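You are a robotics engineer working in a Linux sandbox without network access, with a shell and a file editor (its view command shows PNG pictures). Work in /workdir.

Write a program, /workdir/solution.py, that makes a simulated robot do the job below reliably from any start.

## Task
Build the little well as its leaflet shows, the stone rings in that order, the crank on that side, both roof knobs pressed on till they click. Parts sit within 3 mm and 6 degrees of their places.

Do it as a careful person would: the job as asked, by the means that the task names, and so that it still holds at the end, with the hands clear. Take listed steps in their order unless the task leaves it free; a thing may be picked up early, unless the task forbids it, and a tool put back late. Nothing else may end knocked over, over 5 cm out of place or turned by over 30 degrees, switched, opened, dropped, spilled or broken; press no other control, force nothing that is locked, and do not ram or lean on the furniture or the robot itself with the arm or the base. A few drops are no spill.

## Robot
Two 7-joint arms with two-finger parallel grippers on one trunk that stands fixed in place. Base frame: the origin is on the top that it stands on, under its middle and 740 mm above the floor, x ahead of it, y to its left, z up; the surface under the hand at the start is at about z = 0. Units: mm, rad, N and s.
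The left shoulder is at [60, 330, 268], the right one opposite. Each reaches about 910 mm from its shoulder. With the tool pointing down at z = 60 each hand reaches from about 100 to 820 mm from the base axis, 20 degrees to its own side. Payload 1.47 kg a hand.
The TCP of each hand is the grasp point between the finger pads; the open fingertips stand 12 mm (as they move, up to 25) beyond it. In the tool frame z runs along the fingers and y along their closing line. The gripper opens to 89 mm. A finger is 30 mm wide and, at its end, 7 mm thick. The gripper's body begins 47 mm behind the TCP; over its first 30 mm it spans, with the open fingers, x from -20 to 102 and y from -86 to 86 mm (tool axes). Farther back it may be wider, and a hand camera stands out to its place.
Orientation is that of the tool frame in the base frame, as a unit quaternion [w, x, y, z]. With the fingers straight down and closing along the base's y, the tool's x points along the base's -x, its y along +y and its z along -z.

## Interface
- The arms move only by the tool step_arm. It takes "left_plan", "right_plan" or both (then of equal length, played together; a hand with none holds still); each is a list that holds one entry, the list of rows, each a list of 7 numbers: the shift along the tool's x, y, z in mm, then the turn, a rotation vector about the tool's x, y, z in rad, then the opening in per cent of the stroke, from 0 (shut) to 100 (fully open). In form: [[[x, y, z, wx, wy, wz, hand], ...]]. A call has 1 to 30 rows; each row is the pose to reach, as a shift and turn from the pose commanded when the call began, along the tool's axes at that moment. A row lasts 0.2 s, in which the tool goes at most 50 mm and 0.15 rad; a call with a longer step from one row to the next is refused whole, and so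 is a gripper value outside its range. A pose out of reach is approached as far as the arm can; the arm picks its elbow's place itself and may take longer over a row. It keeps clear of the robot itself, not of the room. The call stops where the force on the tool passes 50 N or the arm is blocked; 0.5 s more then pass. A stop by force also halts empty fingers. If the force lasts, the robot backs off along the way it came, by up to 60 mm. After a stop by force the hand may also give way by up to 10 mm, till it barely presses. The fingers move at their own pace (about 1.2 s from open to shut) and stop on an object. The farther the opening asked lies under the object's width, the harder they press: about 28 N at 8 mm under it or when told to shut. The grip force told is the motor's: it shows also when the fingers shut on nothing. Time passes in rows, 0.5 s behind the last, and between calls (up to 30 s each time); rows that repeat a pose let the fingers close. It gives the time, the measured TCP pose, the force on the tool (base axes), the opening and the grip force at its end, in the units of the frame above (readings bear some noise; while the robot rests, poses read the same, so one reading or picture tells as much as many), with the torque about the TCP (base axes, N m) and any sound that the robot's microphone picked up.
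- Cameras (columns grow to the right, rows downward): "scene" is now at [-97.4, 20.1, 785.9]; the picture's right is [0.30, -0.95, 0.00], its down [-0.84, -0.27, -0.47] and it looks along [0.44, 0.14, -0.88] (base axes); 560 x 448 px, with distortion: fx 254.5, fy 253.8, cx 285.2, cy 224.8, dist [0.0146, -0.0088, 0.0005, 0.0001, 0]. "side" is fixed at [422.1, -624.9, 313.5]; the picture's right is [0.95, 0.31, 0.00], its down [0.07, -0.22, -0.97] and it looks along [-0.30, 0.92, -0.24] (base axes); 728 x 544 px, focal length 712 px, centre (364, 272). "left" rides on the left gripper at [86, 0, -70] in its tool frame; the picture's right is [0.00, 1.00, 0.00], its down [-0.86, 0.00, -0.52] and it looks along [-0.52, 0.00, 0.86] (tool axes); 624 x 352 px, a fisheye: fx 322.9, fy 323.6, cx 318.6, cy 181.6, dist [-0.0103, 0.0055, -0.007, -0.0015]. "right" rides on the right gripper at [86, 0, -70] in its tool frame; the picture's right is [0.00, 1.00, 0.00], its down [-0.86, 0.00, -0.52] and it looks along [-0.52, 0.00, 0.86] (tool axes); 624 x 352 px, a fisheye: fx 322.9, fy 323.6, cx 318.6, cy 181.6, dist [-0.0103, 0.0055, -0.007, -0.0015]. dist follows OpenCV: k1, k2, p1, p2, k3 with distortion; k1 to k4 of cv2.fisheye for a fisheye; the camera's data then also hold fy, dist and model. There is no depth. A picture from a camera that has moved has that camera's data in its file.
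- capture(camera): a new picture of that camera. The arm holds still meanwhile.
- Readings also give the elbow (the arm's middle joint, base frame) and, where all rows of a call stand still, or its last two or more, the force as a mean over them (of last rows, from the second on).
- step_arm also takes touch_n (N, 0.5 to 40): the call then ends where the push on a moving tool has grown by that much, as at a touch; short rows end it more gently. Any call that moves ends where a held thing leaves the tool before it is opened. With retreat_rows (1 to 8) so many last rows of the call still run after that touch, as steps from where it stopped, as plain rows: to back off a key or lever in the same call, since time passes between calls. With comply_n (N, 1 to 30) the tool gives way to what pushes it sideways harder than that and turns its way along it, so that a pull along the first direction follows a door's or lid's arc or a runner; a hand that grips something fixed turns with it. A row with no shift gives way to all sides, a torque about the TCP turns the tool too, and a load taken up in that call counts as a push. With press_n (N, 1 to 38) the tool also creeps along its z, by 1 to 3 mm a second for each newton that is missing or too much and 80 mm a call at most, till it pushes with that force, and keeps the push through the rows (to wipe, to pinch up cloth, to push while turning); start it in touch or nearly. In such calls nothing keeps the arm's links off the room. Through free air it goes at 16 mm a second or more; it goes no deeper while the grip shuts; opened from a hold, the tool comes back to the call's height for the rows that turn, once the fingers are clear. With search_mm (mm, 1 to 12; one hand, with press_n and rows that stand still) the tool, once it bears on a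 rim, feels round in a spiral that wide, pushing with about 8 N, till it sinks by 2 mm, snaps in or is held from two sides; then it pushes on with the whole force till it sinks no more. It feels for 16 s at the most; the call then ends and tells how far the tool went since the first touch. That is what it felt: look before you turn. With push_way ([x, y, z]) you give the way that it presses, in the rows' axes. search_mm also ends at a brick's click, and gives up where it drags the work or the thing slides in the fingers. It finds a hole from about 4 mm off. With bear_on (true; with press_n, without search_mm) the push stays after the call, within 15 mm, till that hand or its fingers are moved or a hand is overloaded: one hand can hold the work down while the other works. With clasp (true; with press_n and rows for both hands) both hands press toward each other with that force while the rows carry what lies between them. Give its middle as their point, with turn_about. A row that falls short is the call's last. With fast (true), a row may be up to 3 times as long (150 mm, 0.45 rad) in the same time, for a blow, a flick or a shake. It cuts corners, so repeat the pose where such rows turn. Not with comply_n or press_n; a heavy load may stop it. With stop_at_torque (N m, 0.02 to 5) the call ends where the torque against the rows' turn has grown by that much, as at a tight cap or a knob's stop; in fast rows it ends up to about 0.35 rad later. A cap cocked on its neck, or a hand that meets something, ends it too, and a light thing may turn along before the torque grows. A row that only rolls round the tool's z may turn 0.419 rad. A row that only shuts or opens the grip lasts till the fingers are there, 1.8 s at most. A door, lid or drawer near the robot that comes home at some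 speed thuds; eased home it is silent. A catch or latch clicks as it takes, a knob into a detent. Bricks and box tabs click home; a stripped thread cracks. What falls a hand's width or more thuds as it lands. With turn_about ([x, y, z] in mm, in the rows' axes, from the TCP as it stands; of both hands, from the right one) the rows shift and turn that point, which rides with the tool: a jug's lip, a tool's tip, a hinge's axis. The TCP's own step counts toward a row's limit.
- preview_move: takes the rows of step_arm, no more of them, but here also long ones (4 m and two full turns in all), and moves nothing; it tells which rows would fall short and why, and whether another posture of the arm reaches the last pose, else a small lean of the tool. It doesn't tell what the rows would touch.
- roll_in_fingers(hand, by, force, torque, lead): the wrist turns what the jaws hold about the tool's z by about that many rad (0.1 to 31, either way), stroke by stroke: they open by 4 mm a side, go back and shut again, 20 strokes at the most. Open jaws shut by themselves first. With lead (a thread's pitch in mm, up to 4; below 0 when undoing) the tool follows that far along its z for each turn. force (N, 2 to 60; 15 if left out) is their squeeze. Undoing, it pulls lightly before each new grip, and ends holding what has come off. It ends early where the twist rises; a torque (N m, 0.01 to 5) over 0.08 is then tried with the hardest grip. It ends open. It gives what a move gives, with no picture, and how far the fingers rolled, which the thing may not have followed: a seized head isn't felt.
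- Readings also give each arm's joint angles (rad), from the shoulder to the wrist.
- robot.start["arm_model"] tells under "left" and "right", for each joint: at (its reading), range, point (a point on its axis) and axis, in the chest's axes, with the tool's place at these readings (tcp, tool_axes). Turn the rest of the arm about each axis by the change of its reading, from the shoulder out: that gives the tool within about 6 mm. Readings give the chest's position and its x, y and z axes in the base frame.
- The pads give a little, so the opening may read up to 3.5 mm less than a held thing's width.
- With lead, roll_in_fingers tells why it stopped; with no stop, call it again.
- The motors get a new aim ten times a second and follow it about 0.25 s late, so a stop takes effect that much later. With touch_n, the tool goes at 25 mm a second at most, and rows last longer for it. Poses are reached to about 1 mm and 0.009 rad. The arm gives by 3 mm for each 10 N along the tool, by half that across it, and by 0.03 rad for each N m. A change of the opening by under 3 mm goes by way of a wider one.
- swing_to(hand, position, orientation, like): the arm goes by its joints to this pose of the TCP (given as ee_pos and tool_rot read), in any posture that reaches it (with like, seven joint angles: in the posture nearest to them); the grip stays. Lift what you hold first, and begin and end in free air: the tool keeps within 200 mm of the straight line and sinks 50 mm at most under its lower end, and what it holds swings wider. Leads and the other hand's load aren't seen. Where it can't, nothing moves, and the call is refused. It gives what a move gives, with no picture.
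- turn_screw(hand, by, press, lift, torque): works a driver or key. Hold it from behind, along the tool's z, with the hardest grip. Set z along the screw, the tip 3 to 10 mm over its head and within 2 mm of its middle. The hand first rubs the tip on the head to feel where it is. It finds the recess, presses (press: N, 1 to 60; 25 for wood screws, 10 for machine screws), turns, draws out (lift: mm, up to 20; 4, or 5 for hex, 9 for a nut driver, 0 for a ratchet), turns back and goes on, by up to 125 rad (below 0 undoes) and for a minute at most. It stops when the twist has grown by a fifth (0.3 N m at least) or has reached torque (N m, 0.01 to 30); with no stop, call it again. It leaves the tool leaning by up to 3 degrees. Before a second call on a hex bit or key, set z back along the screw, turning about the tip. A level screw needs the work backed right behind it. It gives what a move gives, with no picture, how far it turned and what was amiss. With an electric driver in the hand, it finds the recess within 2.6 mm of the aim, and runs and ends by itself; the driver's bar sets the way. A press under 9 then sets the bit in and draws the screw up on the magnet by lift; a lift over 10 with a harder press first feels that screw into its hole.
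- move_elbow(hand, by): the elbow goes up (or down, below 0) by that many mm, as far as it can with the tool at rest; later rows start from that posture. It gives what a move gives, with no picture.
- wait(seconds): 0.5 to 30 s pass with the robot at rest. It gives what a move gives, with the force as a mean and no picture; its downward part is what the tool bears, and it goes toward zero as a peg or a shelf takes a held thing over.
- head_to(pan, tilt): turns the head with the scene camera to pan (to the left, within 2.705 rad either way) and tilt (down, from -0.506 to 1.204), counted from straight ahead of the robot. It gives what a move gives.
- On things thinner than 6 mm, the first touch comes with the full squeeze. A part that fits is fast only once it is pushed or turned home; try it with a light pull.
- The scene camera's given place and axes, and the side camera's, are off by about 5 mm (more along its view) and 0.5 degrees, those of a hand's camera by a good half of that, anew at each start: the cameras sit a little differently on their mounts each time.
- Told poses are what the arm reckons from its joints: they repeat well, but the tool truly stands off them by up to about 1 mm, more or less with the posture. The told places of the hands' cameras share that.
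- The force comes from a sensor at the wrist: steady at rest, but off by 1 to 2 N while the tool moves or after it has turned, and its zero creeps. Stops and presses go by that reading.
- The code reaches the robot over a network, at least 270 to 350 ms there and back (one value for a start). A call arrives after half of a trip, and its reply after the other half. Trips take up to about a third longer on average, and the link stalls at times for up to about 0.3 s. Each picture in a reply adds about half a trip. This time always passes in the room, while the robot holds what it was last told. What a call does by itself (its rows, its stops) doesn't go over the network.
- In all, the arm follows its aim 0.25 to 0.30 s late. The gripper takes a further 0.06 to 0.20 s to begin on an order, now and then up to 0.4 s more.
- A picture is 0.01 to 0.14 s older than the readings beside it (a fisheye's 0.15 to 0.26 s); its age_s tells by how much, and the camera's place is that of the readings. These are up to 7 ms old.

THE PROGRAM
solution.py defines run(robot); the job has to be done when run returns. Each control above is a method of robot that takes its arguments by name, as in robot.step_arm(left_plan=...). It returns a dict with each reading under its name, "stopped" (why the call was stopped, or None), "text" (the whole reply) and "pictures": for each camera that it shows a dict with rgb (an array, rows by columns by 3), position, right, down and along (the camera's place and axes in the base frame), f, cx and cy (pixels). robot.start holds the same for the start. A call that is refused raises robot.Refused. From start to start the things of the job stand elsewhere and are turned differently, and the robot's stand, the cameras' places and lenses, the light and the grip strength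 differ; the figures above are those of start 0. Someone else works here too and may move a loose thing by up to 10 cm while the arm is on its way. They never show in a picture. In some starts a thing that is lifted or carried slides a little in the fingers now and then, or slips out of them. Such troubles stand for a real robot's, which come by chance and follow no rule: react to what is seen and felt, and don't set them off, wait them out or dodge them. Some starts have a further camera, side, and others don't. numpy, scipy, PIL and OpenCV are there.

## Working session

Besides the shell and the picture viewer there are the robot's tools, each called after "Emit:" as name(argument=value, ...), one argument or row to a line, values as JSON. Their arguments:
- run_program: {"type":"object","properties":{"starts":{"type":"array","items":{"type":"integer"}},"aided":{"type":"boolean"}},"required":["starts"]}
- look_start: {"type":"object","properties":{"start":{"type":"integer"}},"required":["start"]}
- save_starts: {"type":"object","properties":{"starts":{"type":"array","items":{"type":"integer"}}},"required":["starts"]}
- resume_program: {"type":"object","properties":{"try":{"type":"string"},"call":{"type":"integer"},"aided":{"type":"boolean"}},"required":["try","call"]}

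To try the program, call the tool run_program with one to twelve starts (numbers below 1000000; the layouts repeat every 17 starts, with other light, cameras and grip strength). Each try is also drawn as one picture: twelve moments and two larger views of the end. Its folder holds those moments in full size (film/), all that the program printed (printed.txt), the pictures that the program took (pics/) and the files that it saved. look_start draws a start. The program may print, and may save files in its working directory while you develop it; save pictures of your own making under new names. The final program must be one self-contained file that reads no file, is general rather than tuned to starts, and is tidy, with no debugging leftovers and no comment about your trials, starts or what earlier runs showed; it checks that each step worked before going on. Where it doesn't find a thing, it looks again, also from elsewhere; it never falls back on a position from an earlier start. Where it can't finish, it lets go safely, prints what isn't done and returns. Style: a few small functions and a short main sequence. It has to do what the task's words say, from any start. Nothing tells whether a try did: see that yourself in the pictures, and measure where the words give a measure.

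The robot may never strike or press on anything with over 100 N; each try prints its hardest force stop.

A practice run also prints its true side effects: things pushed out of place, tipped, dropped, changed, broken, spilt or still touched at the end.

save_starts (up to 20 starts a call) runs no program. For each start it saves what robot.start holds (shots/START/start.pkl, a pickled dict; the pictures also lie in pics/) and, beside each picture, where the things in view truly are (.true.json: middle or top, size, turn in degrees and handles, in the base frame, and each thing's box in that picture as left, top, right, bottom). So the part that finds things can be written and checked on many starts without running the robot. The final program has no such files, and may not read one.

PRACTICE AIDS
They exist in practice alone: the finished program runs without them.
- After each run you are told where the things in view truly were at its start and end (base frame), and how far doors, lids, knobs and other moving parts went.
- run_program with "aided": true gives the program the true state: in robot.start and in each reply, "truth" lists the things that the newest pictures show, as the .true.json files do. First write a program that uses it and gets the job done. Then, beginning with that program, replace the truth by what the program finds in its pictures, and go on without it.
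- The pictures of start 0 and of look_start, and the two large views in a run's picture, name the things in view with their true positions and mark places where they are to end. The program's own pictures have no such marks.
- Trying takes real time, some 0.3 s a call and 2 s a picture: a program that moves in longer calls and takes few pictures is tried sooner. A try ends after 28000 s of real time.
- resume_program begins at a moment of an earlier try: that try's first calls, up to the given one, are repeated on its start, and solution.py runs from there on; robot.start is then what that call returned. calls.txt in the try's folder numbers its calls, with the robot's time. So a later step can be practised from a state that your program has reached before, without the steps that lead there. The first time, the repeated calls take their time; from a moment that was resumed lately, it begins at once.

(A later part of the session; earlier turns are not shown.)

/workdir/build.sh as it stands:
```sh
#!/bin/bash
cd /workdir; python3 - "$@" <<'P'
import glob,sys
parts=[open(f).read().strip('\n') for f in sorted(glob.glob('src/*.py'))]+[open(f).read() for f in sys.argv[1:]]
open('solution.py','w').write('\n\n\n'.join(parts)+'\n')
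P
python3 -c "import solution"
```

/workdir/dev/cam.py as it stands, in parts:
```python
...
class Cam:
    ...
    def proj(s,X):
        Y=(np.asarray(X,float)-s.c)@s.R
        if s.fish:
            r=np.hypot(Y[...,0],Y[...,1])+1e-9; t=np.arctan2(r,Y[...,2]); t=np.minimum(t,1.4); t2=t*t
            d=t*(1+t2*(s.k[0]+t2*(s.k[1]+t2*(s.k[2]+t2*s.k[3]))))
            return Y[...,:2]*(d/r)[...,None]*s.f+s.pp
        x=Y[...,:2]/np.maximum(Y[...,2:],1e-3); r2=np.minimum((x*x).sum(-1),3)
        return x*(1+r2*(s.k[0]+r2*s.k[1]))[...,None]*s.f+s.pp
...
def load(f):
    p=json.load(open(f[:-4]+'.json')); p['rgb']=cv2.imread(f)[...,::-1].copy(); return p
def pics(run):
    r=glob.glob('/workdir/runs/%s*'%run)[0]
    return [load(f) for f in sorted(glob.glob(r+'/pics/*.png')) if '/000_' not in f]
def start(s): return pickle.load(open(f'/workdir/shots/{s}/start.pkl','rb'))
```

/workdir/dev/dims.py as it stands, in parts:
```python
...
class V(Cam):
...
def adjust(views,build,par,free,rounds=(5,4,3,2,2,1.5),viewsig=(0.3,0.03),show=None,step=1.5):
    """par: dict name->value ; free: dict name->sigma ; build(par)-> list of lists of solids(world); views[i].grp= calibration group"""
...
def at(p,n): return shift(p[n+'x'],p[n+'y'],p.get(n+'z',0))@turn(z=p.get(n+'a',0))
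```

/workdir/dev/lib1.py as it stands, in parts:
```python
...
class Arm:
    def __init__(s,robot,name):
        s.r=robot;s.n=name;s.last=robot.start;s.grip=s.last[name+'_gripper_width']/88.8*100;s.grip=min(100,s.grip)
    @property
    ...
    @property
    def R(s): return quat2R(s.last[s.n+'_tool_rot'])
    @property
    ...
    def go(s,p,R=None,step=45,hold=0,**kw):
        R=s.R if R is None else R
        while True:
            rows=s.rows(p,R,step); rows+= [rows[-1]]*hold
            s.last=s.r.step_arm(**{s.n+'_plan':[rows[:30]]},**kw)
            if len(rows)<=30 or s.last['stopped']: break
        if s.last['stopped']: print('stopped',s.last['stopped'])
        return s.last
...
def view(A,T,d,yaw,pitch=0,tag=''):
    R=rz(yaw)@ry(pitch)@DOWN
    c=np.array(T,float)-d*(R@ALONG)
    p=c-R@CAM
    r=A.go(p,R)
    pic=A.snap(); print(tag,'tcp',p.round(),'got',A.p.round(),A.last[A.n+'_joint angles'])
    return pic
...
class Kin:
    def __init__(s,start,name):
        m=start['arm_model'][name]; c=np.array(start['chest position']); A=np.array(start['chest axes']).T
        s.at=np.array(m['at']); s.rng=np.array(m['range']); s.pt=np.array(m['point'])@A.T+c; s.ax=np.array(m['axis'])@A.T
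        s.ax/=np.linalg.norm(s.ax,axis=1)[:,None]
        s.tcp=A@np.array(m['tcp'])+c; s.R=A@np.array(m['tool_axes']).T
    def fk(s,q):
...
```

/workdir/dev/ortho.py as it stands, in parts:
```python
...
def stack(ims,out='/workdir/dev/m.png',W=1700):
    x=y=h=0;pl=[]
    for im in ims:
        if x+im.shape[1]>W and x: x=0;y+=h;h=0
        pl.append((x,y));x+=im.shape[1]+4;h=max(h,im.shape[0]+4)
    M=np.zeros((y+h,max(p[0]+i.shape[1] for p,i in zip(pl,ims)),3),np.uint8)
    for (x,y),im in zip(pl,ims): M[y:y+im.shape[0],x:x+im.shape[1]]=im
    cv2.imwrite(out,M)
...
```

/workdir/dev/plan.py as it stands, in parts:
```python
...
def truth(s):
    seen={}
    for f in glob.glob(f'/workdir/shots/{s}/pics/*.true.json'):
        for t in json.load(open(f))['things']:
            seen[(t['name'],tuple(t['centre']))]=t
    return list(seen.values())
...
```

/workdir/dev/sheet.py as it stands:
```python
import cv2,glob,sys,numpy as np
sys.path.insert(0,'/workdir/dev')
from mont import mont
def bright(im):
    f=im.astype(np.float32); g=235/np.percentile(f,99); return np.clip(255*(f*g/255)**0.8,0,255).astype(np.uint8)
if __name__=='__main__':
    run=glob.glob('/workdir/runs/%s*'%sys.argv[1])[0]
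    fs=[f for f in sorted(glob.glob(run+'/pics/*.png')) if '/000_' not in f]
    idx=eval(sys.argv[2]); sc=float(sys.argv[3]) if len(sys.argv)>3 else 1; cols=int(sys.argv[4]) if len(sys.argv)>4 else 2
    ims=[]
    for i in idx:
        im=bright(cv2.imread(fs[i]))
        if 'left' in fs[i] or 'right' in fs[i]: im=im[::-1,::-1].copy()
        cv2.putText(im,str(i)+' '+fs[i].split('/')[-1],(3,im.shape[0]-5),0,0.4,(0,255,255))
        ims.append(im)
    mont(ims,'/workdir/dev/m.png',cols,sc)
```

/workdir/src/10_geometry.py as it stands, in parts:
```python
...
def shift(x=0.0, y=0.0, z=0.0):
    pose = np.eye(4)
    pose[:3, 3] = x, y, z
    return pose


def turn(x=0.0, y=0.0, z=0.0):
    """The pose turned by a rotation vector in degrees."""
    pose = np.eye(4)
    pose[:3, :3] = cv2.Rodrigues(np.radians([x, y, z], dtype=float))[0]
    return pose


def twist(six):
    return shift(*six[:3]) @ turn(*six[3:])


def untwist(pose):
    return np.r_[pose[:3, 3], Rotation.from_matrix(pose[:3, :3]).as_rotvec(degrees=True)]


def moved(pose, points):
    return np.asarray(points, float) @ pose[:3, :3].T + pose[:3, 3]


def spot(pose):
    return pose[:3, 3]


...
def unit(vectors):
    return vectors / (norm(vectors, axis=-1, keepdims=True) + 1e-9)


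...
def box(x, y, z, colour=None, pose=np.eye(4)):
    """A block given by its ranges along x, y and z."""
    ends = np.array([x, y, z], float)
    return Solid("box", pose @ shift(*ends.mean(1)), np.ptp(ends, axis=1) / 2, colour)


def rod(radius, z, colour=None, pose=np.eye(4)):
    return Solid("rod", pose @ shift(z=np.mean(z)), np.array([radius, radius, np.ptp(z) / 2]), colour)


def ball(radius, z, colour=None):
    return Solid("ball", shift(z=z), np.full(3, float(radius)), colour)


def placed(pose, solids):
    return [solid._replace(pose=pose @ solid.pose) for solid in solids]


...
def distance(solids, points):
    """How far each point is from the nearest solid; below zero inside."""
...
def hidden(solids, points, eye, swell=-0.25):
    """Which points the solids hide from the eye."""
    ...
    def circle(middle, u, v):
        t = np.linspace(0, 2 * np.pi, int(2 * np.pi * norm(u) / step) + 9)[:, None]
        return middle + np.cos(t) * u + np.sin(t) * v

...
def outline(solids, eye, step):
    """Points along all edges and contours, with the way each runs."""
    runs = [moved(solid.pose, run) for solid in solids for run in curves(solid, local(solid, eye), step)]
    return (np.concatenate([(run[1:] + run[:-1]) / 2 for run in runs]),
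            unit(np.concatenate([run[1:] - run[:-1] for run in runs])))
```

View /workdir/dev/m.png

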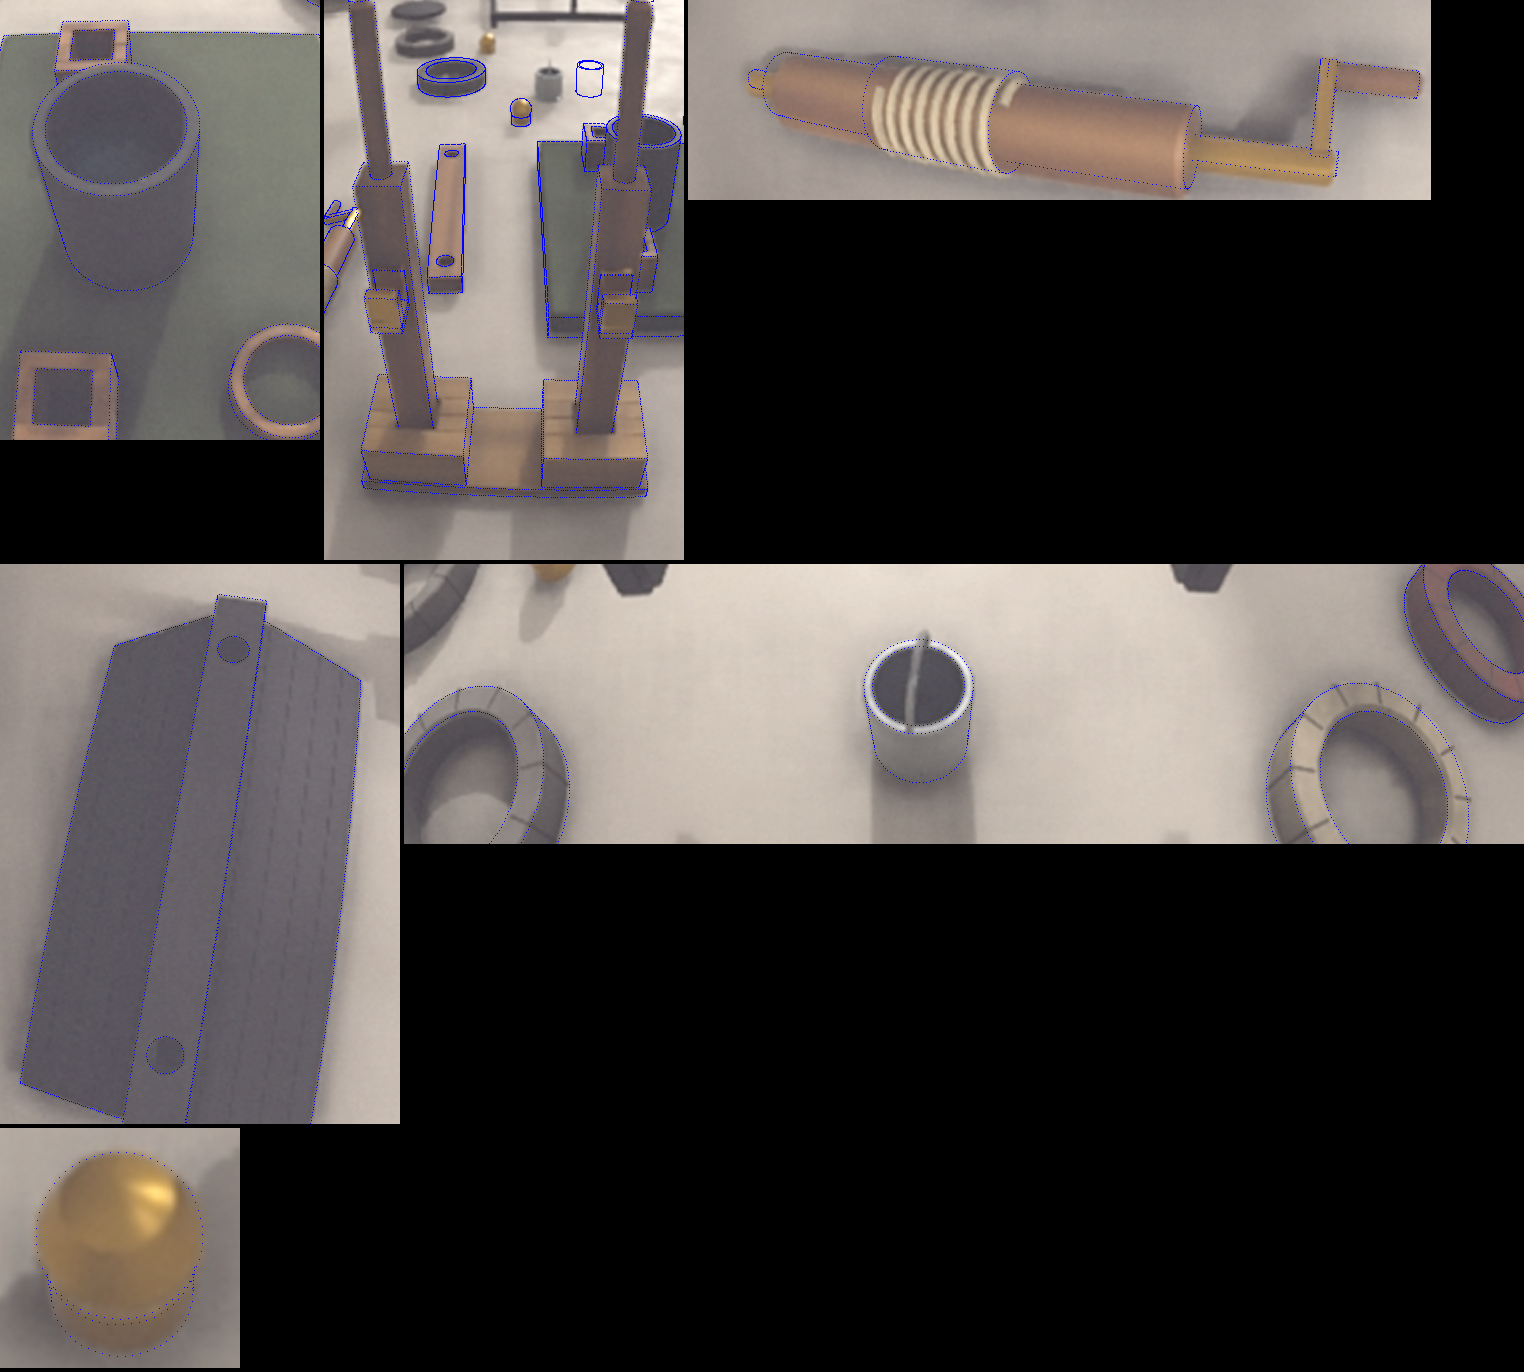

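```bash
cd /workdir/dev
cat > d2.py <<'E'
from dims import *
import json
P=pics('003'); views=[V(P[k]) for k in (0,3,4,5,6,11,12)]
for v in views: v.grp='c'; v.far=260
par=json.load(open('p1.json'))
def windlass(p):
    T=turn(y=90); C=turn(x=p['Wt'])
    return [rod(p['Wr'],(-p['Wl'],p['Wl']),pose=T),rod(p['Wx_'],(-p['W1'],p['W2']),pose=T),rod(p['Wo'],(-12,12),pose=T),rod(p['Wh'],(p['W2']-3,p['W3']),pose=C@shift(0,p['Wc'])@T),box((p['W2']-4.5,p['W2']-1.5),(0,p['Wc']+2),(-2,2),pose=C)]
par.update(Wx=449.3,Wr=7.8,Wx_=2.9,Wl=46,Wz=8,Wo=8.6,Wc=17.8)
p,e=adjust(views,lambda p:placed(at(p,'W'),windlass(p)),par,{k:1.5 for k in par if k[0]=='W'},rounds=(3,2,2,1.5,1.5),step=1.5,viewsig=(.15,.02),show=[(1,[453,248,8],(170,45),4),(2,[453,240,8],(190,50),4)])
a=cv2.imread('m.png'); ims=[a]
from cam import start
S=[rod(47,(0,48)),rod(38,(48,82)),box((-75,68),(-28,28),(82,104)),rod(21,(0,520),pose=shift(8,0,104)@turn(y=-13.5))]
for s,c in ((0,'side'),(10,'scene'),(4,'scene'),(9,'scene')):
    C=Cam(start(s)['pictures'][c]); im=bright(C.rgb[...,::-1].copy()); Q,_=outline(S,C.c,2); Q=Q[~hidden(S,Q,C.c)]
    for u in C.proj(Q).astype(int): cv2.circle(im,tuple(map(int,u)),0,(0,0,255))
    ims.append(im[:448,:330])
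stack(ims,W=1550)
E
python3 d2.py
```

```text
median res 0.410177790908026 1120
Wx=449.15(0.13)  Wy=260.32(0.17)  Wz=7.90(0.31)  Wa=-96.49(0.08)  Wr=7.73(0.07)  Wl=45.60(0.24)  Wx_=2.87(0.09)  W1=57.93(0.47)  W2=70.27(0.21)  W3=83.53(0.32)  Wo=8.82(0.11)  Wh=2.45(0.10)  Wc=17.89(0.26)  Wt=-17.06(1.01)
```

View /workdir/dev/m.png

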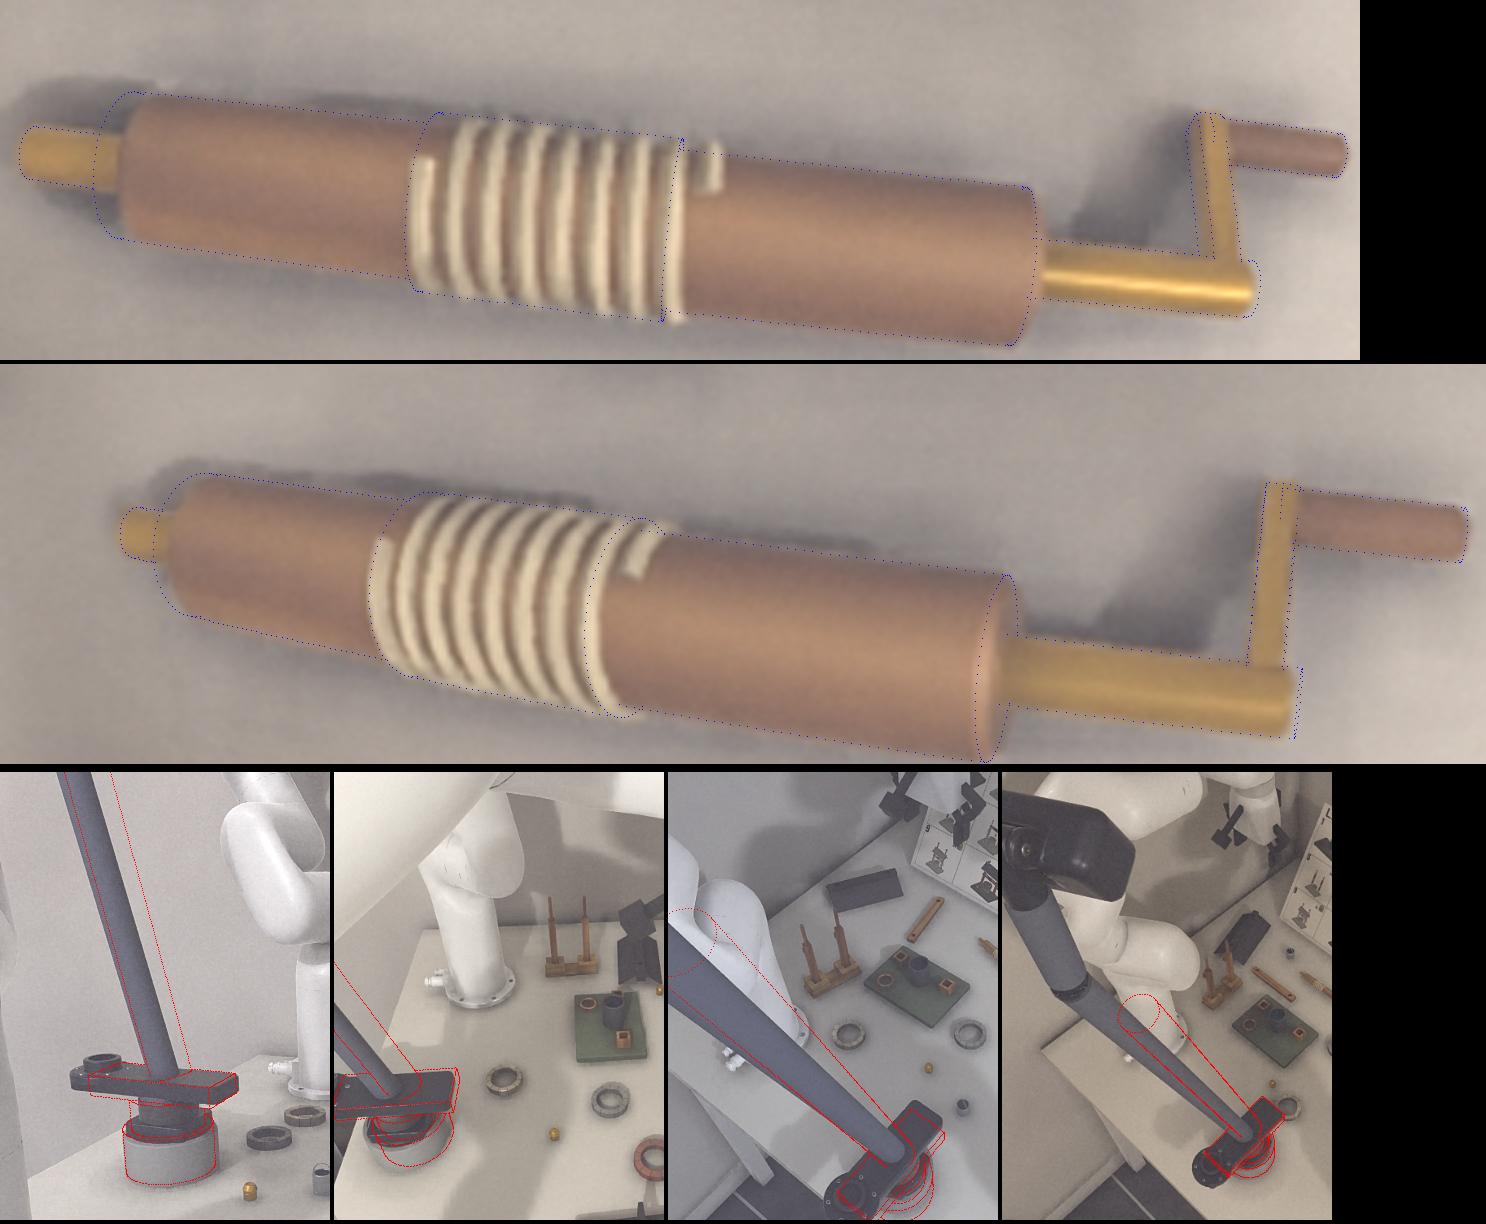

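```bash
cd /workdir; cat > src/20_parts.py <<'E'
# ---------------------------------------------------------------- the kit and the robot as solids

def square(half, z, colour=None, pose=np.eye(4)):
    return box((-half, half), (-half, half), z, colour, pose)


ALONG_X = turn(y=90)
SHAFT, SEAT = shift(0, 8), shift(-44.7, -32.3)
SOCKETS = [shift(-52, 20), shift(52, 20)]
NESTS = [shift(-30, 0, 5), shift(30, 0, 5)]
SHAPES = {
    "base": [box((-78, 78), (-56, 56), (0, 12), "green"),
             rod(18.2, (12, 60), "slate", SHAFT), rod(15.2, (60, 60), pose=SHAFT),
             rod(14.4, (12, 19.4), pose=SEAT), rod(11.3, (19.4, 19.4), pose=SEAT),
             *(square(10.4, (12, 32), "wood", socket) for socket in SOCKETS),
             *(square(6.4, (32, 32), pose=socket) for socket in SOCKETS)],
    "grey": [rod(26.4, (0, 12), "stone"), rod(19.1, (12, 12))],
    "cream": [rod(26.4, (0, 12), "stone"), rod(19.1, (12, 12))],
    "red": [rod(28.4, (0, 12), "red"), rod(19.1, (12, 12))],
    "pail": [rod(10, (0, 22.3), "stone"), rod(8.4, (22.3, 22.3))],
    "block": [box((-50, 50), (-18, 18), (0, 5), "wood"), *(square(17, (0, 18), "wood", nest) for nest in NESTS)],
    "post": [square(6, (0, 112), "wood"), rod(2.9, (112, 157), "wood"),
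             box((-4.2, 4.2), (-18, -6), (72.5, 76.5), "wood"), box((-4.2, 4.2), (-18, -15.5), (76.5, 86), "wood")],
    "windlass": [rod(7.8, (-44.5, 44.5), "wood", ALONG_X), rod(2.9, (-59, 69), "wood", ALONG_X),
                 rod(8.8, (-13, 13), pose=ALONG_X), box((64.6, 67.6), (0, 20), (-2, 2), "wood"),
                 rod(2.5, (66, 82.4), "wood", shift(y=18) @ ALONG_X)],
    "beam": [box((-64, 64), (-8, 8), (0, 10), "wood"), *(rod(4.15, (10, 10), pose=shift(x)) for x in (-52, 52))],
    "roof": [box((-70, 70), (-7, 7), (22, 37), "slate"), *(rod(4.15, (37, 37), pose=shift(x)) for x in (-52, 52)),
             *(box((-70, 70), (0, 42), (-3, 0), "slate", turn(z=way) @ shift(0, 7, 27) @ turn(x=-35.5))
               for way in (0, 180))],
    "knob": [rod(6.7, (0, 6.5), "brass"), ball(7.3, 10.5, "brass")],
}

# The arm stretched upward, from its foot with y outward: link, the ends of a capsule and its radius.
LINKS = [(1, (0, 0, 170), (0, 10, 267), 50), (2, (0, -70, 267), (0, -70, 365), 52),
         (2, (0, 0, 365), (0, 0, 440), 48), (3, (0, 0, 440), (40, -10, 560), 52),
         (4, (52, 75, 560), (-15, 75, 660), 48), (4, (-25, 0, 660), (-25, 0, 740), 45),
         (5, (-25, 0, 800), (-25, -55, 903), 40), (6, (-25, 10, 903), (-101, 0, 903), 44),
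         (6, (-101, 0, 940), (-101, 0, 1010), 43)]
HEAD_POLE = [rod(47, (0, 80)), box((-95, 70), (-27, 27), (80, 104)),
             rod(20, (0, 800), pose=shift(-2, 0, 104) @ turn(y=-14.3))]
DOWN = turn(y=180)
FULLY_OPEN = 88.8


def fingertip(opening):
    """How far the fingertips stand beyond the TCP."""
    return np.sqrt(55 ** 2 - (opening / 2 - 8.9) ** 2) - 30


def fingers(opening):
    tip, gap = fingertip(opening), opening / 2
    return [solid for side in (np.eye(4), turn(z=180)) for solid in placed(side, [
        box((-15, 15), (gap, gap + 7), (tip - 9, tip)), box((-15, 15), (gap, gap + 13), (-70, tip - 8)),
        box((-15, 15), (gap, gap + 45), (-80, tip - 45))])]


def hand_spheres(opening):
    """The gripper with its camera as rows of x, y, z and radius in the tool frame."""
    tip, gap = fingertip(opening), opening / 2
    finger = [(x, gap + 3.5, tip - 3.5, 3.5) for x in (-11, -4, 4, 11)]
    finger += [(x, gap + 6.5, tip - back, 6.5) for x in (-9, 0, 9) for back in (14, 24, 34, 44)]
    finger += [(x, gap + 20, tip - 55, 10) for x in (-6, 6)]
    finger += [(x, 42 + 0.41 * opening, -45 - 0.29 * opening, 11) for x in (-5, 5)]
    finger += [(0, 30, -74, 26), (0, 28, -105, 32), (0, 8, -74, 26), (-47, 8, -92, 18), (88, 4, -80, 21)]
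    return np.vstack([finger, np.multiply(finger, (1, -1, 1, 1)), [(60, 0, -104, 10), (0, 0, -135, 43)]])
E
cat > src/30_sight.py <<'E'
# ---------------------------------------------------------------- pictures and fitting shapes to them

class View:
    """A picture with its camera. One from a hand also knows the arm, the tool's pose and the fingers."""

    def __init__(self, picture, arm=None):
        self.told = np.eye(4)
        self.told[:3] = np.column_stack([picture[key] for key in ("right", "down", "along", "position")])
        self.focus = np.array([picture["f"], picture.get("fy") or picture["f"]])
        self.middle = np.array([picture["cx"], picture["cy"]])
        self.fisheye = picture.get("model") == "fisheye"
        bend = picture.get("dist")
        self.bend = np.r_[1, [] if bend is None else bend[:4 if self.fisheye else 2]][::-1]
        self.arm = arm
        self.tool = arm.pose if arm else None
        self.fingers = placed(arm.pose, fingers(arm.opening)) if arm else []
        self.rgb = cv2.GaussianBlur(picture["rgb"].astype(np.float32), (0, 0), 0.7)
        level = cv2.GaussianBlur(self.rgb, (0, 0), 4) + 0.15 * np.median(self.rgb)
        self.slopes = [cv2.Sobel(self.rgb, -1, dx, 1 - dx, scale=1 / 8) / level for dx in (1, 0)]
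        self.noise = float(np.median(norm(self.slopes[0], axis=-1)))

    @property
    def camera(self):
        return self.told @ self.arm.mount_error if self.arm else self.told

    def project(self, points, camera=None):
        """The pixels of points; those outside the lens's field get one far outside the picture."""
        p = moved(inv(self.camera if camera is None else camera), points)
        off = norm(p[..., :2], axis=-1) + 1e-9
        angle = np.arctan2(off, p[..., 2])
        r = angle if self.fisheye else np.tan(np.minimum(angle, 1.1))
        r = np.where(angle < 1.03, r * np.polyval(self.bend, r * r), 9)
        return p[..., :2] * (r / off)[..., None] * self.focus + self.middle

    def frames(self, pixels, rim=3):
        return ((pixels > rim) & (pixels < np.array(self.rgb.shape[1::-1]) - 1 - rim)).all(-1)

    def sees(self, points, screens=()):
        flat = points.reshape(-1, 3)
        clear = ~hidden([*self.fingers, *screens], flat, spot(self.camera), 1.0)
        return (self.frames(self.project(flat)) & clear).reshape(points.shape[:-1])


def sample(image, pixels):
    pixels = pixels.astype(np.float32)
    return cv2.remap(image, pixels[..., 0], pixels[..., 1], cv2.INTER_LINEAR, borderMode=cv2.BORDER_REPLICATE)


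class Edges:
    """The visible edges of solids in one view, and the picture's edges across each of them."""
    STEP = 0.5

    def __init__(self, solids, view, screens):
        self.view, eye = view, spot(view.camera)
        points, ways = outline(solids, eye, max(1.0, norm(eye - spot(solids[0].pose)) / 120))
        seen = view.sees(points, screens) & ~hidden(solids, points, eye) & (points[:, 2] > 1.5)
        self.share = seen.sum() / max(1, (~hidden(solids, points, eye) & (points[:, 2] > 1.5)).sum())
        self.points, self.pixels = points[seen], view.project(points[seen])
        self.along = unit(view.project(self.points + 0.2 * ways[seen]) - self.pixels)
        self.across = self.along @ [[0, 1], [-1, 0]]

    def offsets(self, motion=np.eye(4), camera=None):
        """How many pixels each edge moves across itself with this motion of the solids."""
        return ((self.view.project(moved(motion, self.points), camera) - self.pixels) * self.across).sum(1)

    def peaks(self, span):
        """Offsets across the edges, and the strength (0 to 1) of each picture edge that runs alike."""
        steps = np.arange(-np.ceil(span) - 1, np.ceil(span) + 1.1, self.STEP)
        line = self.pixels[:, None] + steps[:, None] * self.across[:, None]
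        slope = np.stack([sum(sample(part, line + k * self.along[:, None]) for k in (-1.2, 0, 1.2)) / 3
                          for part in self.view.slopes], -1)
        across = norm((slope * self.across[:, None, None]).sum(-1), axis=-1)
        along = norm((slope * self.along[:, None, None]).sum(-1), axis=-1)
        before, at, after = across[:, :-2], across[:, 1:-1], across[:, 2:]
        clean = np.maximum(at - along[:, 1:-1] - self.view.noise, 0)
        strength = (at > before) & (at >= after)
        exact = steps[1:-1] + self.STEP / 2 * (before - after) / np.minimum(before - 2 * at + after, -1e-9)
        return exact, strength * clean / (clean + self.view.noise + 0.012)

    def nearest(self, span):
        """The offset of the picture edge that belongs to each edge, and how sure that is."""
        offsets, strength = self.peaks(span)
        merit = strength * np.exp(-(offsets / span) ** 2)
        best = np.arange(len(merit)), merit.argmax(1)
        return np.clip(offsets[best], -2 * span, 2 * span), merit[best]


Fit = namedtuple("Fit", "pose score seen")


def fit(shape, pose, views, reach, screens=(), axes=None, search=True):
    """Moves a shape onto the pictures' edges, by up to reach: three shifts and turns along the axes."""
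    reach = np.array(reach, float)
    free = np.flatnonzero(reach)
    pivot = shift(*spot(pose)) if axes is None else axes
    total = np.zeros(6)

    def motion(six):
        return pivot @ twist(six) @ inv(pivot)

    def look():
        every = [Edges(placed(motion(total) @ pose, shape), view, screens) for view in views]
        every = [edges for edges in every if len(edges.points) > 5]
        back = inv(motion(total))
        return every, [np.stack([edges.offsets(motion(total + 0.1 * np.eye(6)[k]) @ back) * 10 for k in free], 1)
                       for edges in every]

    dice = np.random.default_rng(0)
    for share in (1, 0.3) if search else ():
        every, rates = look()
        if not every:
            return Fit(pose, 0.0, 0.0)
        trials = dice.uniform(-1, 1, (2000, len(free))) * reach[free] * share
        merit = 0
        for edges, rate in zip(every, rates):
            offsets = trials @ rate.T
            strength = edges.peaks(min(np.abs(offsets).max(), 40))[1]
            blur = max(0.7, 0.2 * offsets.std()) / Edges.STEP
            strength = cv2.GaussianBlur(strength, (2 * int(3 * blur) + 1, 1), blur) * 2.5 * blur
            columns = np.rint(offsets / Edges.STEP + strength.shape[1] // 2).astype(int)
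            merit += np.minimum(strength, 1)[np.arange(len(rate)), columns.clip(0, strength.shape[1] - 1)].sum(1)
        total[free] += trials[np.argmax(merit)]
    for span in (2.5, 1.8, 1.2, 1.2):
        every, rates = look()
        if not every:
            return Fit(pose, 0.0, 0.0)
        offsets, merit = np.hstack([edges.nearest(span) for edges in every])
        rate, prior = np.vstack(rates), 6 / reach[free] ** 2
        total[free] += np.linalg.solve((rate.T * merit) @ rate + np.diag(prior),
                                       rate.T @ (merit * offsets) - prior * total[free])
    return Fit(motion(total) @ pose, float(merit.mean()), float(sum(edges.share for edges in every)))
E
cat > src/40_arm.py <<'E'
# ---------------------------------------------------------------- an arm

class Trouble(Exception):
    """A step didn't work out; it may be tried anew."""


def wrap(angle):
    return (angle + np.pi) % (2 * np.pi) - np.pi


class Arm:
    """Kinematics, clear paths and the moves of one arm. The room gives the solids to keep clear of."""

    def __init__(self, robot, name, room):
        self.robot, self.name, self.room = robot, name, room
        self.reply = robot.start
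        self.grip = self.opening
        self.mount_error = np.eye(4)
        self.load = np.zeros((0, 4))
        model = robot.start["arm_model"][name]
        chest = shift(*robot.start["chest position"])
        chest[:3, :3] = np.transpose(robot.start["chest axes"])
        self.limits = np.array(model["range"])
        self.axes, self.pivots = unit(model["axis"] @ chest[:3, :3].T), moved(chest, model["point"])
        tool = shift(*model["tcp"])
        tool[:3, :3] = np.transpose(model["tool_axes"])
        upright = self.links(-np.array(model["at"]))
        self.flange = upright[7] @ chest @ tool
        self.axes = np.array([link[:3, :3] @ axis for link, axis in zip(upright, self.axes)])
        self.pivots = np.array([moved(link, pivot) for link, pivot in zip(upright, self.pivots)])
        self.foot = self.pivots[0] * (1, 1, 0)
        outward = np.array([1, np.sign(self.foot[1]), 1])
        self.spheres = np.array([(link, *(self.foot + outward * point), radius)
                                 for link, a, b, radius in LINKS for point in np.linspace(a, b, 3)])
        self.column = [rod(64, (0, 14), pose=shift(*self.foot)), rod(50, (0, 200), pose=shift(*self.foot)),
                       box((-105, 0), (-35, 35), (0, 70), pose=shift(*self.foot))]
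        self.mount = inv(self.pose) @ View(robot.start["pictures"][name]).told

    def reading(self, key):
        return np.array(self.reply[f"{self.name}_{key}"], float)

    @property
    def pose(self):
        pose = shift(*self.reading("ee_pos"))
        pose[:3, :3] = Rotation.from_quat(np.roll(self.reading("tool_rot"), -1)).as_matrix()
        return pose

    @property
    def joints(self):
        return self.reading("joint angles")

    @property
    def opening(self):
        return float(self.reading("gripper_width"))

    def links(self, joints):
        """How each link has moved at these joint angles (of any number of postures)."""
        turns = Rotation.from_rotvec((joints[..., None] * self.axes).reshape(-1, 3)).as_matrix()
        steps = np.tile(np.eye(4), (*joints.shape, 1, 1))
        steps[..., :3, :3] = turns.reshape(*joints.shape, 3, 3)
        steps[..., :3, 3] = self.pivots - (steps[..., :3, :3] @ self.pivots[..., None])[..., 0]
        links = [np.broadcast_to(np.eye(4), (*joints.shape[:-1], 4, 4))]
        for k in range(7):
            links.append(links[-1] @ steps[..., k, :, :])
        return np.stack(links, -3)

    def tools(self, joints):
        return self.links(joints)[..., 7, :, :] @ self.flange

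    def converge(self, joints, poses, rounds=14):
        """The nearest postures that reach the poses, and by how much they miss."""
        for _ in range(rounds):
            links = self.links(joints)
            tools = links[:, 7] @ self.flange
            axes = (links[:, :7, :3, :3] @ self.axes[..., None])[..., 0]
            pivots = (links[:, :7, :3, :3] @ self.pivots[..., None])[..., 0] + links[:, :7, :3, 3]
            rates = np.concatenate([np.cross(axes, tools[:, None, :3, 3] - pivots) / 300, axes], -1)
            turns = Rotation.from_matrix(poses[:, :3, :3] @ tools[:, :3, :3].swapaxes(1, 2)).as_rotvec()
            miss = np.concatenate([(poses - tools)[:, :3, 3] / 300, turns], -1)
            step = (rates @ np.linalg.solve(rates.swapaxes(1, 2) @ rates + 1e-3 * np.eye(6), miss[..., None]))[..., 0]
            joints = joints + step / np.maximum(1, 2 * np.abs(step).max(1, keepdims=True))
        return joints, 300 * norm(miss, axis=1)

    def body(self, joints):
        """The middles of the links' spheres."""
        links = self.links(joints)[..., self.spheres[:, 0].astype(int), :, :]
        return (links[..., :3, :3] @ self.spheres[:, 1:4, None])[..., 0] + links[..., :3, 3]

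    def link_room(self, joints, solids):
        """How far the arm keeps from the solids and, with the hand, from itself."""
        link, radius, body = self.spheres[:, 0], self.spheres[:, 4], self.body(joints)
        room = (distance(solids, body[:, link > 1]) - radius[link > 1]).min(1)
        hand = hand_spheres(self.grip)
        hand, tools = hand[hand[:, 3] > 10], self.tools(joints)
        outer = np.concatenate([body[:, link > 4], hand[:, :3] @ tools[:, :3, :3].swapaxes(1, 2) + tools[:, None, :3, 3]], 1)
        sizes = np.r_[radius[link > 4], hand[:, 3]]
        apart = norm(outer[:, :, None] - body[:, None, link < 4], axis=-1) - sizes[:, None] - radius[link < 4]
        return np.minimum(room, np.minimum(apart.min((1, 2)), (distance(self.column, outer) - sizes).min(1)))

    @staticmethod
    def hand_room(tools, spheres, solids):
        """How far spheres that ride on the tool keep from the solids at each of its poses."""
        points = spheres[:, :3] @ tools[:, :3, :3].swapaxes(1, 2) + tools[:, None, :3, 3]
        return (distance(solids, points) - spheres[:, 3]).min(1)

    def postures(self, poses):
        """A good posture for each pose, and its cost: infinite where there is none."""
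        poses, swivels = np.array(poses), np.array([-2, -1.4, -0.9, -0.5, -0.2, 0, 0.2, 0.5, 0.9, 1.4, 2])
        wrists = poses[:, :3, 3] - 200 * poses[:, :3, 2] - self.foot
        reach = np.clip(norm(wrists[:, :2], axis=1) / 700, 0.3, 0.9)[:, None]
        seeds = np.zeros((len(poses), len(swivels), 7))
        seeds[..., 0], seeds[..., 2] = np.arctan2(wrists[:, 1], wrists[:, 0])[:, None] - swivels, swivels
        seeds[..., 1], seeds[..., 3], seeds[..., 5] = 2.2 * reach - 1.4, 3.6 - 2.4 * reach, 1.2
        seeds[..., ::2] *= self.axes[::2, 2]
        seeds, goals = seeds.reshape(-1, 7), np.repeat(poses, len(swivels), 0)
        twisted = self.tools(seeds)[:, :3, :3].swapaxes(1, 2) @ goals[:, :3, :3]
        seeds[:, 6] = self.axes[6, 2] * np.arctan2(twisted[:, 1, 0] - twisted[:, 0, 1], twisted[:, 0, 0] + twisted[:, 1, 1])
        joints, miss = self.converge(seeds, goals)
        joints[:, ::2] = wrap(joints[:, ::2])
        spare = np.minimum(joints - self.limits[:, 0], self.limits[:, 1] - joints)
        room = self.link_room(joints, self.room.fixed())
        cost = (np.abs(joints - self.joints) @ [2, 2, 2, 2, 1, 1, 0.6] + 2 * joints[:, 4] ** 2 + joints[:, 2] ** 2
                + 150 * (np.maximum(0.35 - spare, 0) ** 2).sum(1) + (np.maximum(55 - room, 0) / 9) ** 2)
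        cost[(miss > 1) | (spare.min(1) < 0.04) | (room < 12) | (joints[:, 3] < 0.55)] = np.inf
        best = np.arange(len(poses)) * len(swivels) + cost.reshape(len(poses), -1).argmin(1)
        return joints[best], cost[best]

    def follow(self, joints, poses):
        """The postures that the arm takes along a row of poses, and whether it can."""
        for pose in poses:
            joints, miss = self.converge(joints[-1:], pose[None], 4)
            if miss[0] > 2 or (np.abs(joints[0] - self.limits.mean(1)) > np.ptp(self.limits, axis=1) / 2 - 0.01).any():
                return False
            if self.link_room(joints, self.room.fixed())[0] < 8:
                return False
        return True

    def swing_is_clear(self, a, b):
        """Whether the joints can go straight from a to b; an end that is tight itself allows as much."""
        joints = np.linspace(a, b, int(np.abs(b - a).max() / 0.03) + 3)
        tools, solids = self.tools(joints), self.room.solids()
        hand = np.vstack([hand_spheres(self.grip), self.load])
        rooms = [self.link_room(joints, self.room.fixed()), self.hand_room(tools, hand, solids + self.column)]
        ramp = np.minimum(np.arange(len(joints)), 6)
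        return all((room >= np.minimum(np.minimum(room[0] + ramp, room[-1] + ramp[::-1]) - 1.5, 14)).all() for room in rooms)

    def route(self, goal):
        """Postures that lead to the goal posture without touching anything, or None."""
        start, ends = self.joints, self.tools(np.array([self.joints, goal]))
        if self.swing_is_clear(start, goal):
            return [goal]
        between = self.tools((start + goal) / 2)
        rises = (25, 60, 110, 170, 240)
        offers = [shift(dx, dy, dz) @ pose for dz in rises for pose in (*ends, between)
                  for dx, dy in ((0, 0), (60, -50), (-40, -70))]
        offers += [shift(*(self.foot + (300, dy, dz))) @ turn(z=yaw) @ DOWN
                   for dy in (-150, 0) for dz in (260, 380) for yaw in (90, 180, 270)]
        joints, cost = self.postures(offers)
        joints = joints[np.isfinite(cost)]
        solids = self.room.solids() + self.column
        joints = joints[self.hand_room(self.tools(joints), np.vstack([hand_spheres(self.grip), self.load]), solids) > 12]
        nodes = [start, *joints, goal]
        places = self.tools(np.array(nodes))[:, :3, 3]
        lengths = norm(np.array(nodes)[:, None] - nodes, axis=-1) + norm(places[:, None] - places, axis=-1) / 150 + 0.5
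        known = {}
        for count in (1, 2, 3):
            chains = [(0, *middle, len(nodes) - 1) for middle in itertools.permutations(range(1, len(nodes) - 1), count)]
            for chain in sorted(chains, key=lambda chain: lengths[chain[:-1], chain[1:]].sum()):
                legs = sorted(zip(chain, chain[1:]), key=lambda leg: (known.get(leg, True), leg not in known))
                for leg in legs:
                    if leg not in known and len(known) < 400:
                        known[leg] = self.swing_is_clear(nodes[leg[0]], nodes[leg[1]])
                    if not known.get(leg):
                        break
                else:
                    return [nodes[k] for k in chain[1:]]
        return None

    def call(self, control, **arguments):
        try:
            self.reply = getattr(self.robot, control)(**arguments)
        except self.robot.Refused as refusal:
            raise Trouble(f"the robot refused a move: {refusal}") from None
        return self.reply["stopped"]

    def swing(self, route):
        for joints in route:
            pose = self.tools(joints)
            quaternion = np.roll(Rotation.from_matrix(pose[:3, :3]).as_quat(), 1)
            stop = self.call("swing_to", hand=self.name, position=spot(pose).tolist(),
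                             orientation=quaternion.tolist(), like=joints.tolist())
            if stop or np.abs(self.joints - joints).max() > 0.8:
                raise Trouble(f"a swing went astray: {stop}")

    def travel(self, poses, costs=0, then=None):
        """Swings to the best of the poses that can be reached, and returns its index.

        then gives for each pose one that the tool must be able to go on to in a straight line."""
        poses = np.array(poses)
        hand = np.vstack([hand_spheres(self.grip), self.load])
        clear = np.flatnonzero(self.hand_room(poses, hand, self.room.solids() + self.column) > 3)
        if len(clear):
            joints, cost = self.postures(poses[clear])
            cost += (costs + np.zeros(len(poses)))[clear]
            routes = 0
            for k in np.argsort(cost)[:np.isfinite(cost).sum()]:
                if then is None or self.follow(joints[k:k + 1], straight(poses[clear[k]], then[clear[k]], 20)):
                    route, routes = self.route(joints[k]), routes + 1
                    if route:
                        self.swing(route)
                        return clear[k]
                    if routes == 4:
                        break
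        raise Trouble("found no clear way")

    def rows(self, poses):
        return [[*untwist(inv(self.pose) @ pose)[:3].tolist(), *np.radians(untwist(inv(self.pose) @ pose)[3:]).tolist(),
                 100 * min(self.grip / FULLY_OPEN, 1)] for pose in poses]

    def step(self, poses, **options):
        return self.call("step_arm", **{f"{self.name}_plan": [self.rows(poses)]}, **options)

    def move(self, pose, stride=30, **options):
        """Goes straight to a near pose, and returns why it was stopped, if it was."""
        return self.step(straight(self.pose, pose, stride)[:30], **options)

    def set_grip(self, opening):
        self.grip = opening
        return self.step([self.pose])

    def look(self):
        self.call("capture", camera=self.name)
        return View(self.reply["pictures"][self.name], self)

    def view_poses(self, target, ways, distances):
        """Tool poses whose camera looks at the target along one of the ways, in any roll."""
        poses = []
        for way, far, roll in itertools.product(ways, distances, range(0, 360, 30)):
            camera = shift(*(target - far * way))
            camera[:3, :3] = Rotation.align_vectors([way], [[0, 0, 1]])[0].as_matrix()
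            poses.append(camera @ turn(z=roll) @ inv(self.mount))
        return np.array(poses)


def straight(a, b, stride):
    """Poses from a (left out) to b, at most a stride and 7 degrees apart."""
    six = untwist(inv(a) @ b)
    count = int(max(norm(six[:3]) / stride, norm(six[3:]) / 7)) + 1
    return [a @ twist(six * k / count) for k in range(1, count + 1)]
E
cat > dev/t_collect.py <<'E'
import pickle,time
class Room0:
    def __init__(s): s.f=list(HEAD_POLE); s.o=[]
    def fixed(s): return s.f
    def solids(s): return s.f+s.o+[box((-300,1500),(-1500,1500),(-50,0))]
def run(robot):
    np.set_printoptions(precision=2,suppress=True,linewidth=200)
    room=Room0(); L=Arm(robot,'left',room); R=Arm(robot,'right',room)
    T={}
    for t in robot.start['truth']: T.setdefault(t['name'],[]).append(t)
    posts=np.mean([t['centre'] for t in T['well post']],0)
    bx,by=BASES[[tuple(np.round(t['centre'][:2])) for t in T['tie beam']][0]]
    room.f+= [box((-400,1200),(by+335,by+400),(0,1500)), box((-1200,1200),(-1500,1500),(0,300),pose=shift(1200+bx+245,0,0)@np.eye(4))][:1]
    room.f+= [box((0,200),(-1500,1500),(0,310),pose=shift(bx+232)@turn(y=30))]
    room.o=[box((posts[0]-55,posts[0]+55),(posts[1]-40,posts[1]+40),(0,165)),box((0,700),(-600,1000),(0,62))]
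    R.travel([shift(330,-380,350)@turn(z=a)@DOWN for a in (-60,-30,0,30,60)])
    room.f+=[ball(r,0)._replace(pose=shift(*p)) for p,r in zip(R.body(R.joints)[::3],R.spheres[::3,4]+20)]
    out=[]
    def snap(tag):
        v=L.look(); out.append((tag,L.reply['pictures']['left'],{k:x for k,x in L.reply.items() if k not in('pictures','text')})); print(tag,L.joints,spot(L.pose),L.reply['clock'],[l for l in L.reply['text'].split('\n') if 'lean' in l])
    def go(tag,poses,costs=0):
        t=time.process_time()
        try: L.travel(poses,costs); print('cpu',round(time.process_time()-t,1),[l for l in L.reply['text'].split('\n') if 'lean' in l],end=' '); snap(tag)
        except Trouble as e: print(tag,'TROUBLE',e)
    for dx,dy in ((110,170),(110,-150),(-130,-150),(-110,170)):
        tg=np.array([bx+dx,by+dy,0.]); ways=[moved(turn(z=a)@turn(y=t),[0,0,-1]) for a,t in [(0,0)]+[(a,15) for a in range(0,360,60)]]
        P=L.view_poses(tg,ways,[300,340]); cams=P@L.mount
        go('survey',P,10*(1+cams[:,2,2])*10+10*(1+P[:,2,2])+8*abs(cams[:,0,0]))
    for yaw in (90,180,270):
        P=np.array([shift(bx,by,25)@turn(z=yaw+d)@DOWN@shift(0,0,-h) for d in(0,-20,20) for h in (90,120,160)])
        go('base',P,np.tile([0,8,16],3)+np.repeat([0,5,5],3))
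    way=np.array([0.866,0,-0.5])
    for tg,d in (([bx+310,by,130],270),([bx+350,by-30,195],190),([bx+275,by-110,50],170)):
        ways=[moved(turn(y=a),way) for a in (0,15)]
        P=L.view_poses(np.array(tg,float),ways,[d]); cams=P@L.mount
        go('leaflet',P,30*abs(cams[:,2,0])+np.repeat([0,5],12))
    pickle.dump(out,open('data.pkl','wb'))
E
python3 - <<'E'
import sys; sys.path.insert(0,'/workdir/dev')
from plan import truth
B={0:(236,150),1:(286,600),2:(286,200),3:(236,150),4:(286,200),5:(286,200),6:(236,150),7:(236,150),8:(286,200),9:(236,150),10:(286,200),11:(286,200),12:(286,200),13:(286,200),14:(286,250),15:(286,200),16:(236,150)}
D={tuple([t for t in truth(s) if t['name']=='tie beam'][0]['centre'][:2]):B[s] for s in range(17)}
open('/workdir/dev/t_collect.py','a').write('BASES=%r\n'%D)
open('/workdir/dev/plan.py','a').write('BASE=%r\n'%B)
E
./build.sh dev/t_collect.py
```

```text
(no output)
```

Emit:
run_program(
  starts=[16],
  aided=true,
)

```text
start 16: the program crashed; ended at 8 s after 4 calls; force stops 0; side effects: none; picture: runs/006_start16/film.png
truly, at the start (base frame, mm): grey stone ring middle [115.0, -79.0, 6.0], turned 16.0 degrees; cream stone ring middle [223.0, -10.0, 6.0], turned 158.0 degrees; grey stone ring middle [434.0, -11.0, 6.0], turned 148.0 degrees; red stone ring middle [115.0, 154.0, 6.0], turned 77.0 degrees; well post middle [245.0, 320.0, 84.0], turned 148.0 degrees; well post middle [295.0, 288.0, 84.0], turned 148.0 degrees; windlass middle [372.0, 189.0, 6.0], turned -86.0 degrees; tie beam middle [453.0, 159.0, 5.0], turned 88.0 degrees; well roof middle [396.0, 353.0, 18.0], turned -87.0 degrees; toy pail middle [482.0, -118.0, 17.0], turned 69.0 degrees; roof knob middle [319.0, -13.0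, 9.0], turned -67.0 degrees; roof knob middle [323.0, 178.0, 9.0], turned 128.0 degrees; well leaflet middle [586.0, 155.0, 133.0], turned -91.0 degrees; post block middle [267.0, 298.0, 12.0], turned 58.0 degrees; burner cap middle [406.0, -235.0, 7.0], turned 90.0 degrees; well base middle [236.0, 150.0, 30.0], turned -90.0 degrees
truly, at the end (base frame, mm): grey stone ring middle [115.0, -79.0, 6.0], turned 16.0 degrees; cream stone ring middle [223.0, -10.0, 6.0], turned 158.0 degrees; grey stone ring middle [434.0, -11.0, 6.0], turned 148.0 degrees; red stone ring middle [115.0, 154.0, 6.0], turned 77.0 degrees; well post middle [245.0, 320.0, 84.0], turned 148.0 degrees; well post middle [295.0, 288.0, 84.0], turned 148.0 degrees; windlass middle [372.0, 189.0, 6.0], turned -86.0 degrees; tie beam middle [453.0, 159.0, 5.0], turned 88.0 degrees; well roof middle [396.0, 353.0, 18.0], turned -87.0 degrees; toy pail middle [482.0, -118.0, 17.0], turned 69.0 degrees; roof knob middle [319.0, -13.0, 9.0], turned -67.0 degrees; roof knob middle [323.0, 178.0, 9.0], turned 128.0 degrees; post block middle [267.0, 298.0, 12.0], turned 58.0 degrees; well leaflet middle [586.0, 155.0, 133.0], turned -91.0 degrees; well base middle [236.0, 150.0, 30.0], turned -90.0 degrees; gas ring middle [296.0, -490.0, 42.0], turned -90.0 degrees
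cpu 0.4 [] Traceback (most recent call last):
  File "<frozen runpy>", line 203, in _run_module_as_main
  File "<frozen runpy>", line 88, in _run_code
  File "solution.py", line 629, in run
    go('survey',P,10*(1+cams[:,2,2])*10+10*(1+P[:,2,2])+8*abs(cams[:,0,0]))
    ~~^^^^^^^^^^^^^^^^^^^^^^^^^^^^^^^^^^^^^^^^^^^^^^^^^^^^^^^^^^^^^^^^^^^^^
  File "solution.py", line 624, in go
    try: L.travel(poses,costs); print('cpu',round(time.process_time()-t,1),[l for l in L.reply['text'].split('\n') if 'lean' in l],end=' '); snap(tag)
                                                                                                                                             ~~~~^^^^^
  File "solution.py", line 621, in snap
    v=L.look(); out.append((tag,L.reply['pictures']['left'],{k:x for k,x in L.reply.items() if k not in('pictures','text')})); print(tag,L.joints,spot(L.pose),L.reply['clock'],[l for l in L.reply['text'].split('\n') if 'lean' in l])
  File "solution.py", line 583, in look
    return View(self.reply["pictures"][self.name], self)
  File "solution.py", line 232, in __init__
    self.tool = arm.pose if arm else None
                ^^^^^^^^
  File "solution.py", line 394, in pose
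    pose = shift(*self.reading("ee_pos"))
                  ~~~~~~~~~~~~^^^^^^^^^^
  File "solution.py", line 390, in reading
    return np.array(self.reply[f"{self.name}_{key}"], float)
                    ~~~~~~~~~~^^^^^^^^^^^^^^^^^^^^^^
KeyError: 'left_ee_pos'
```

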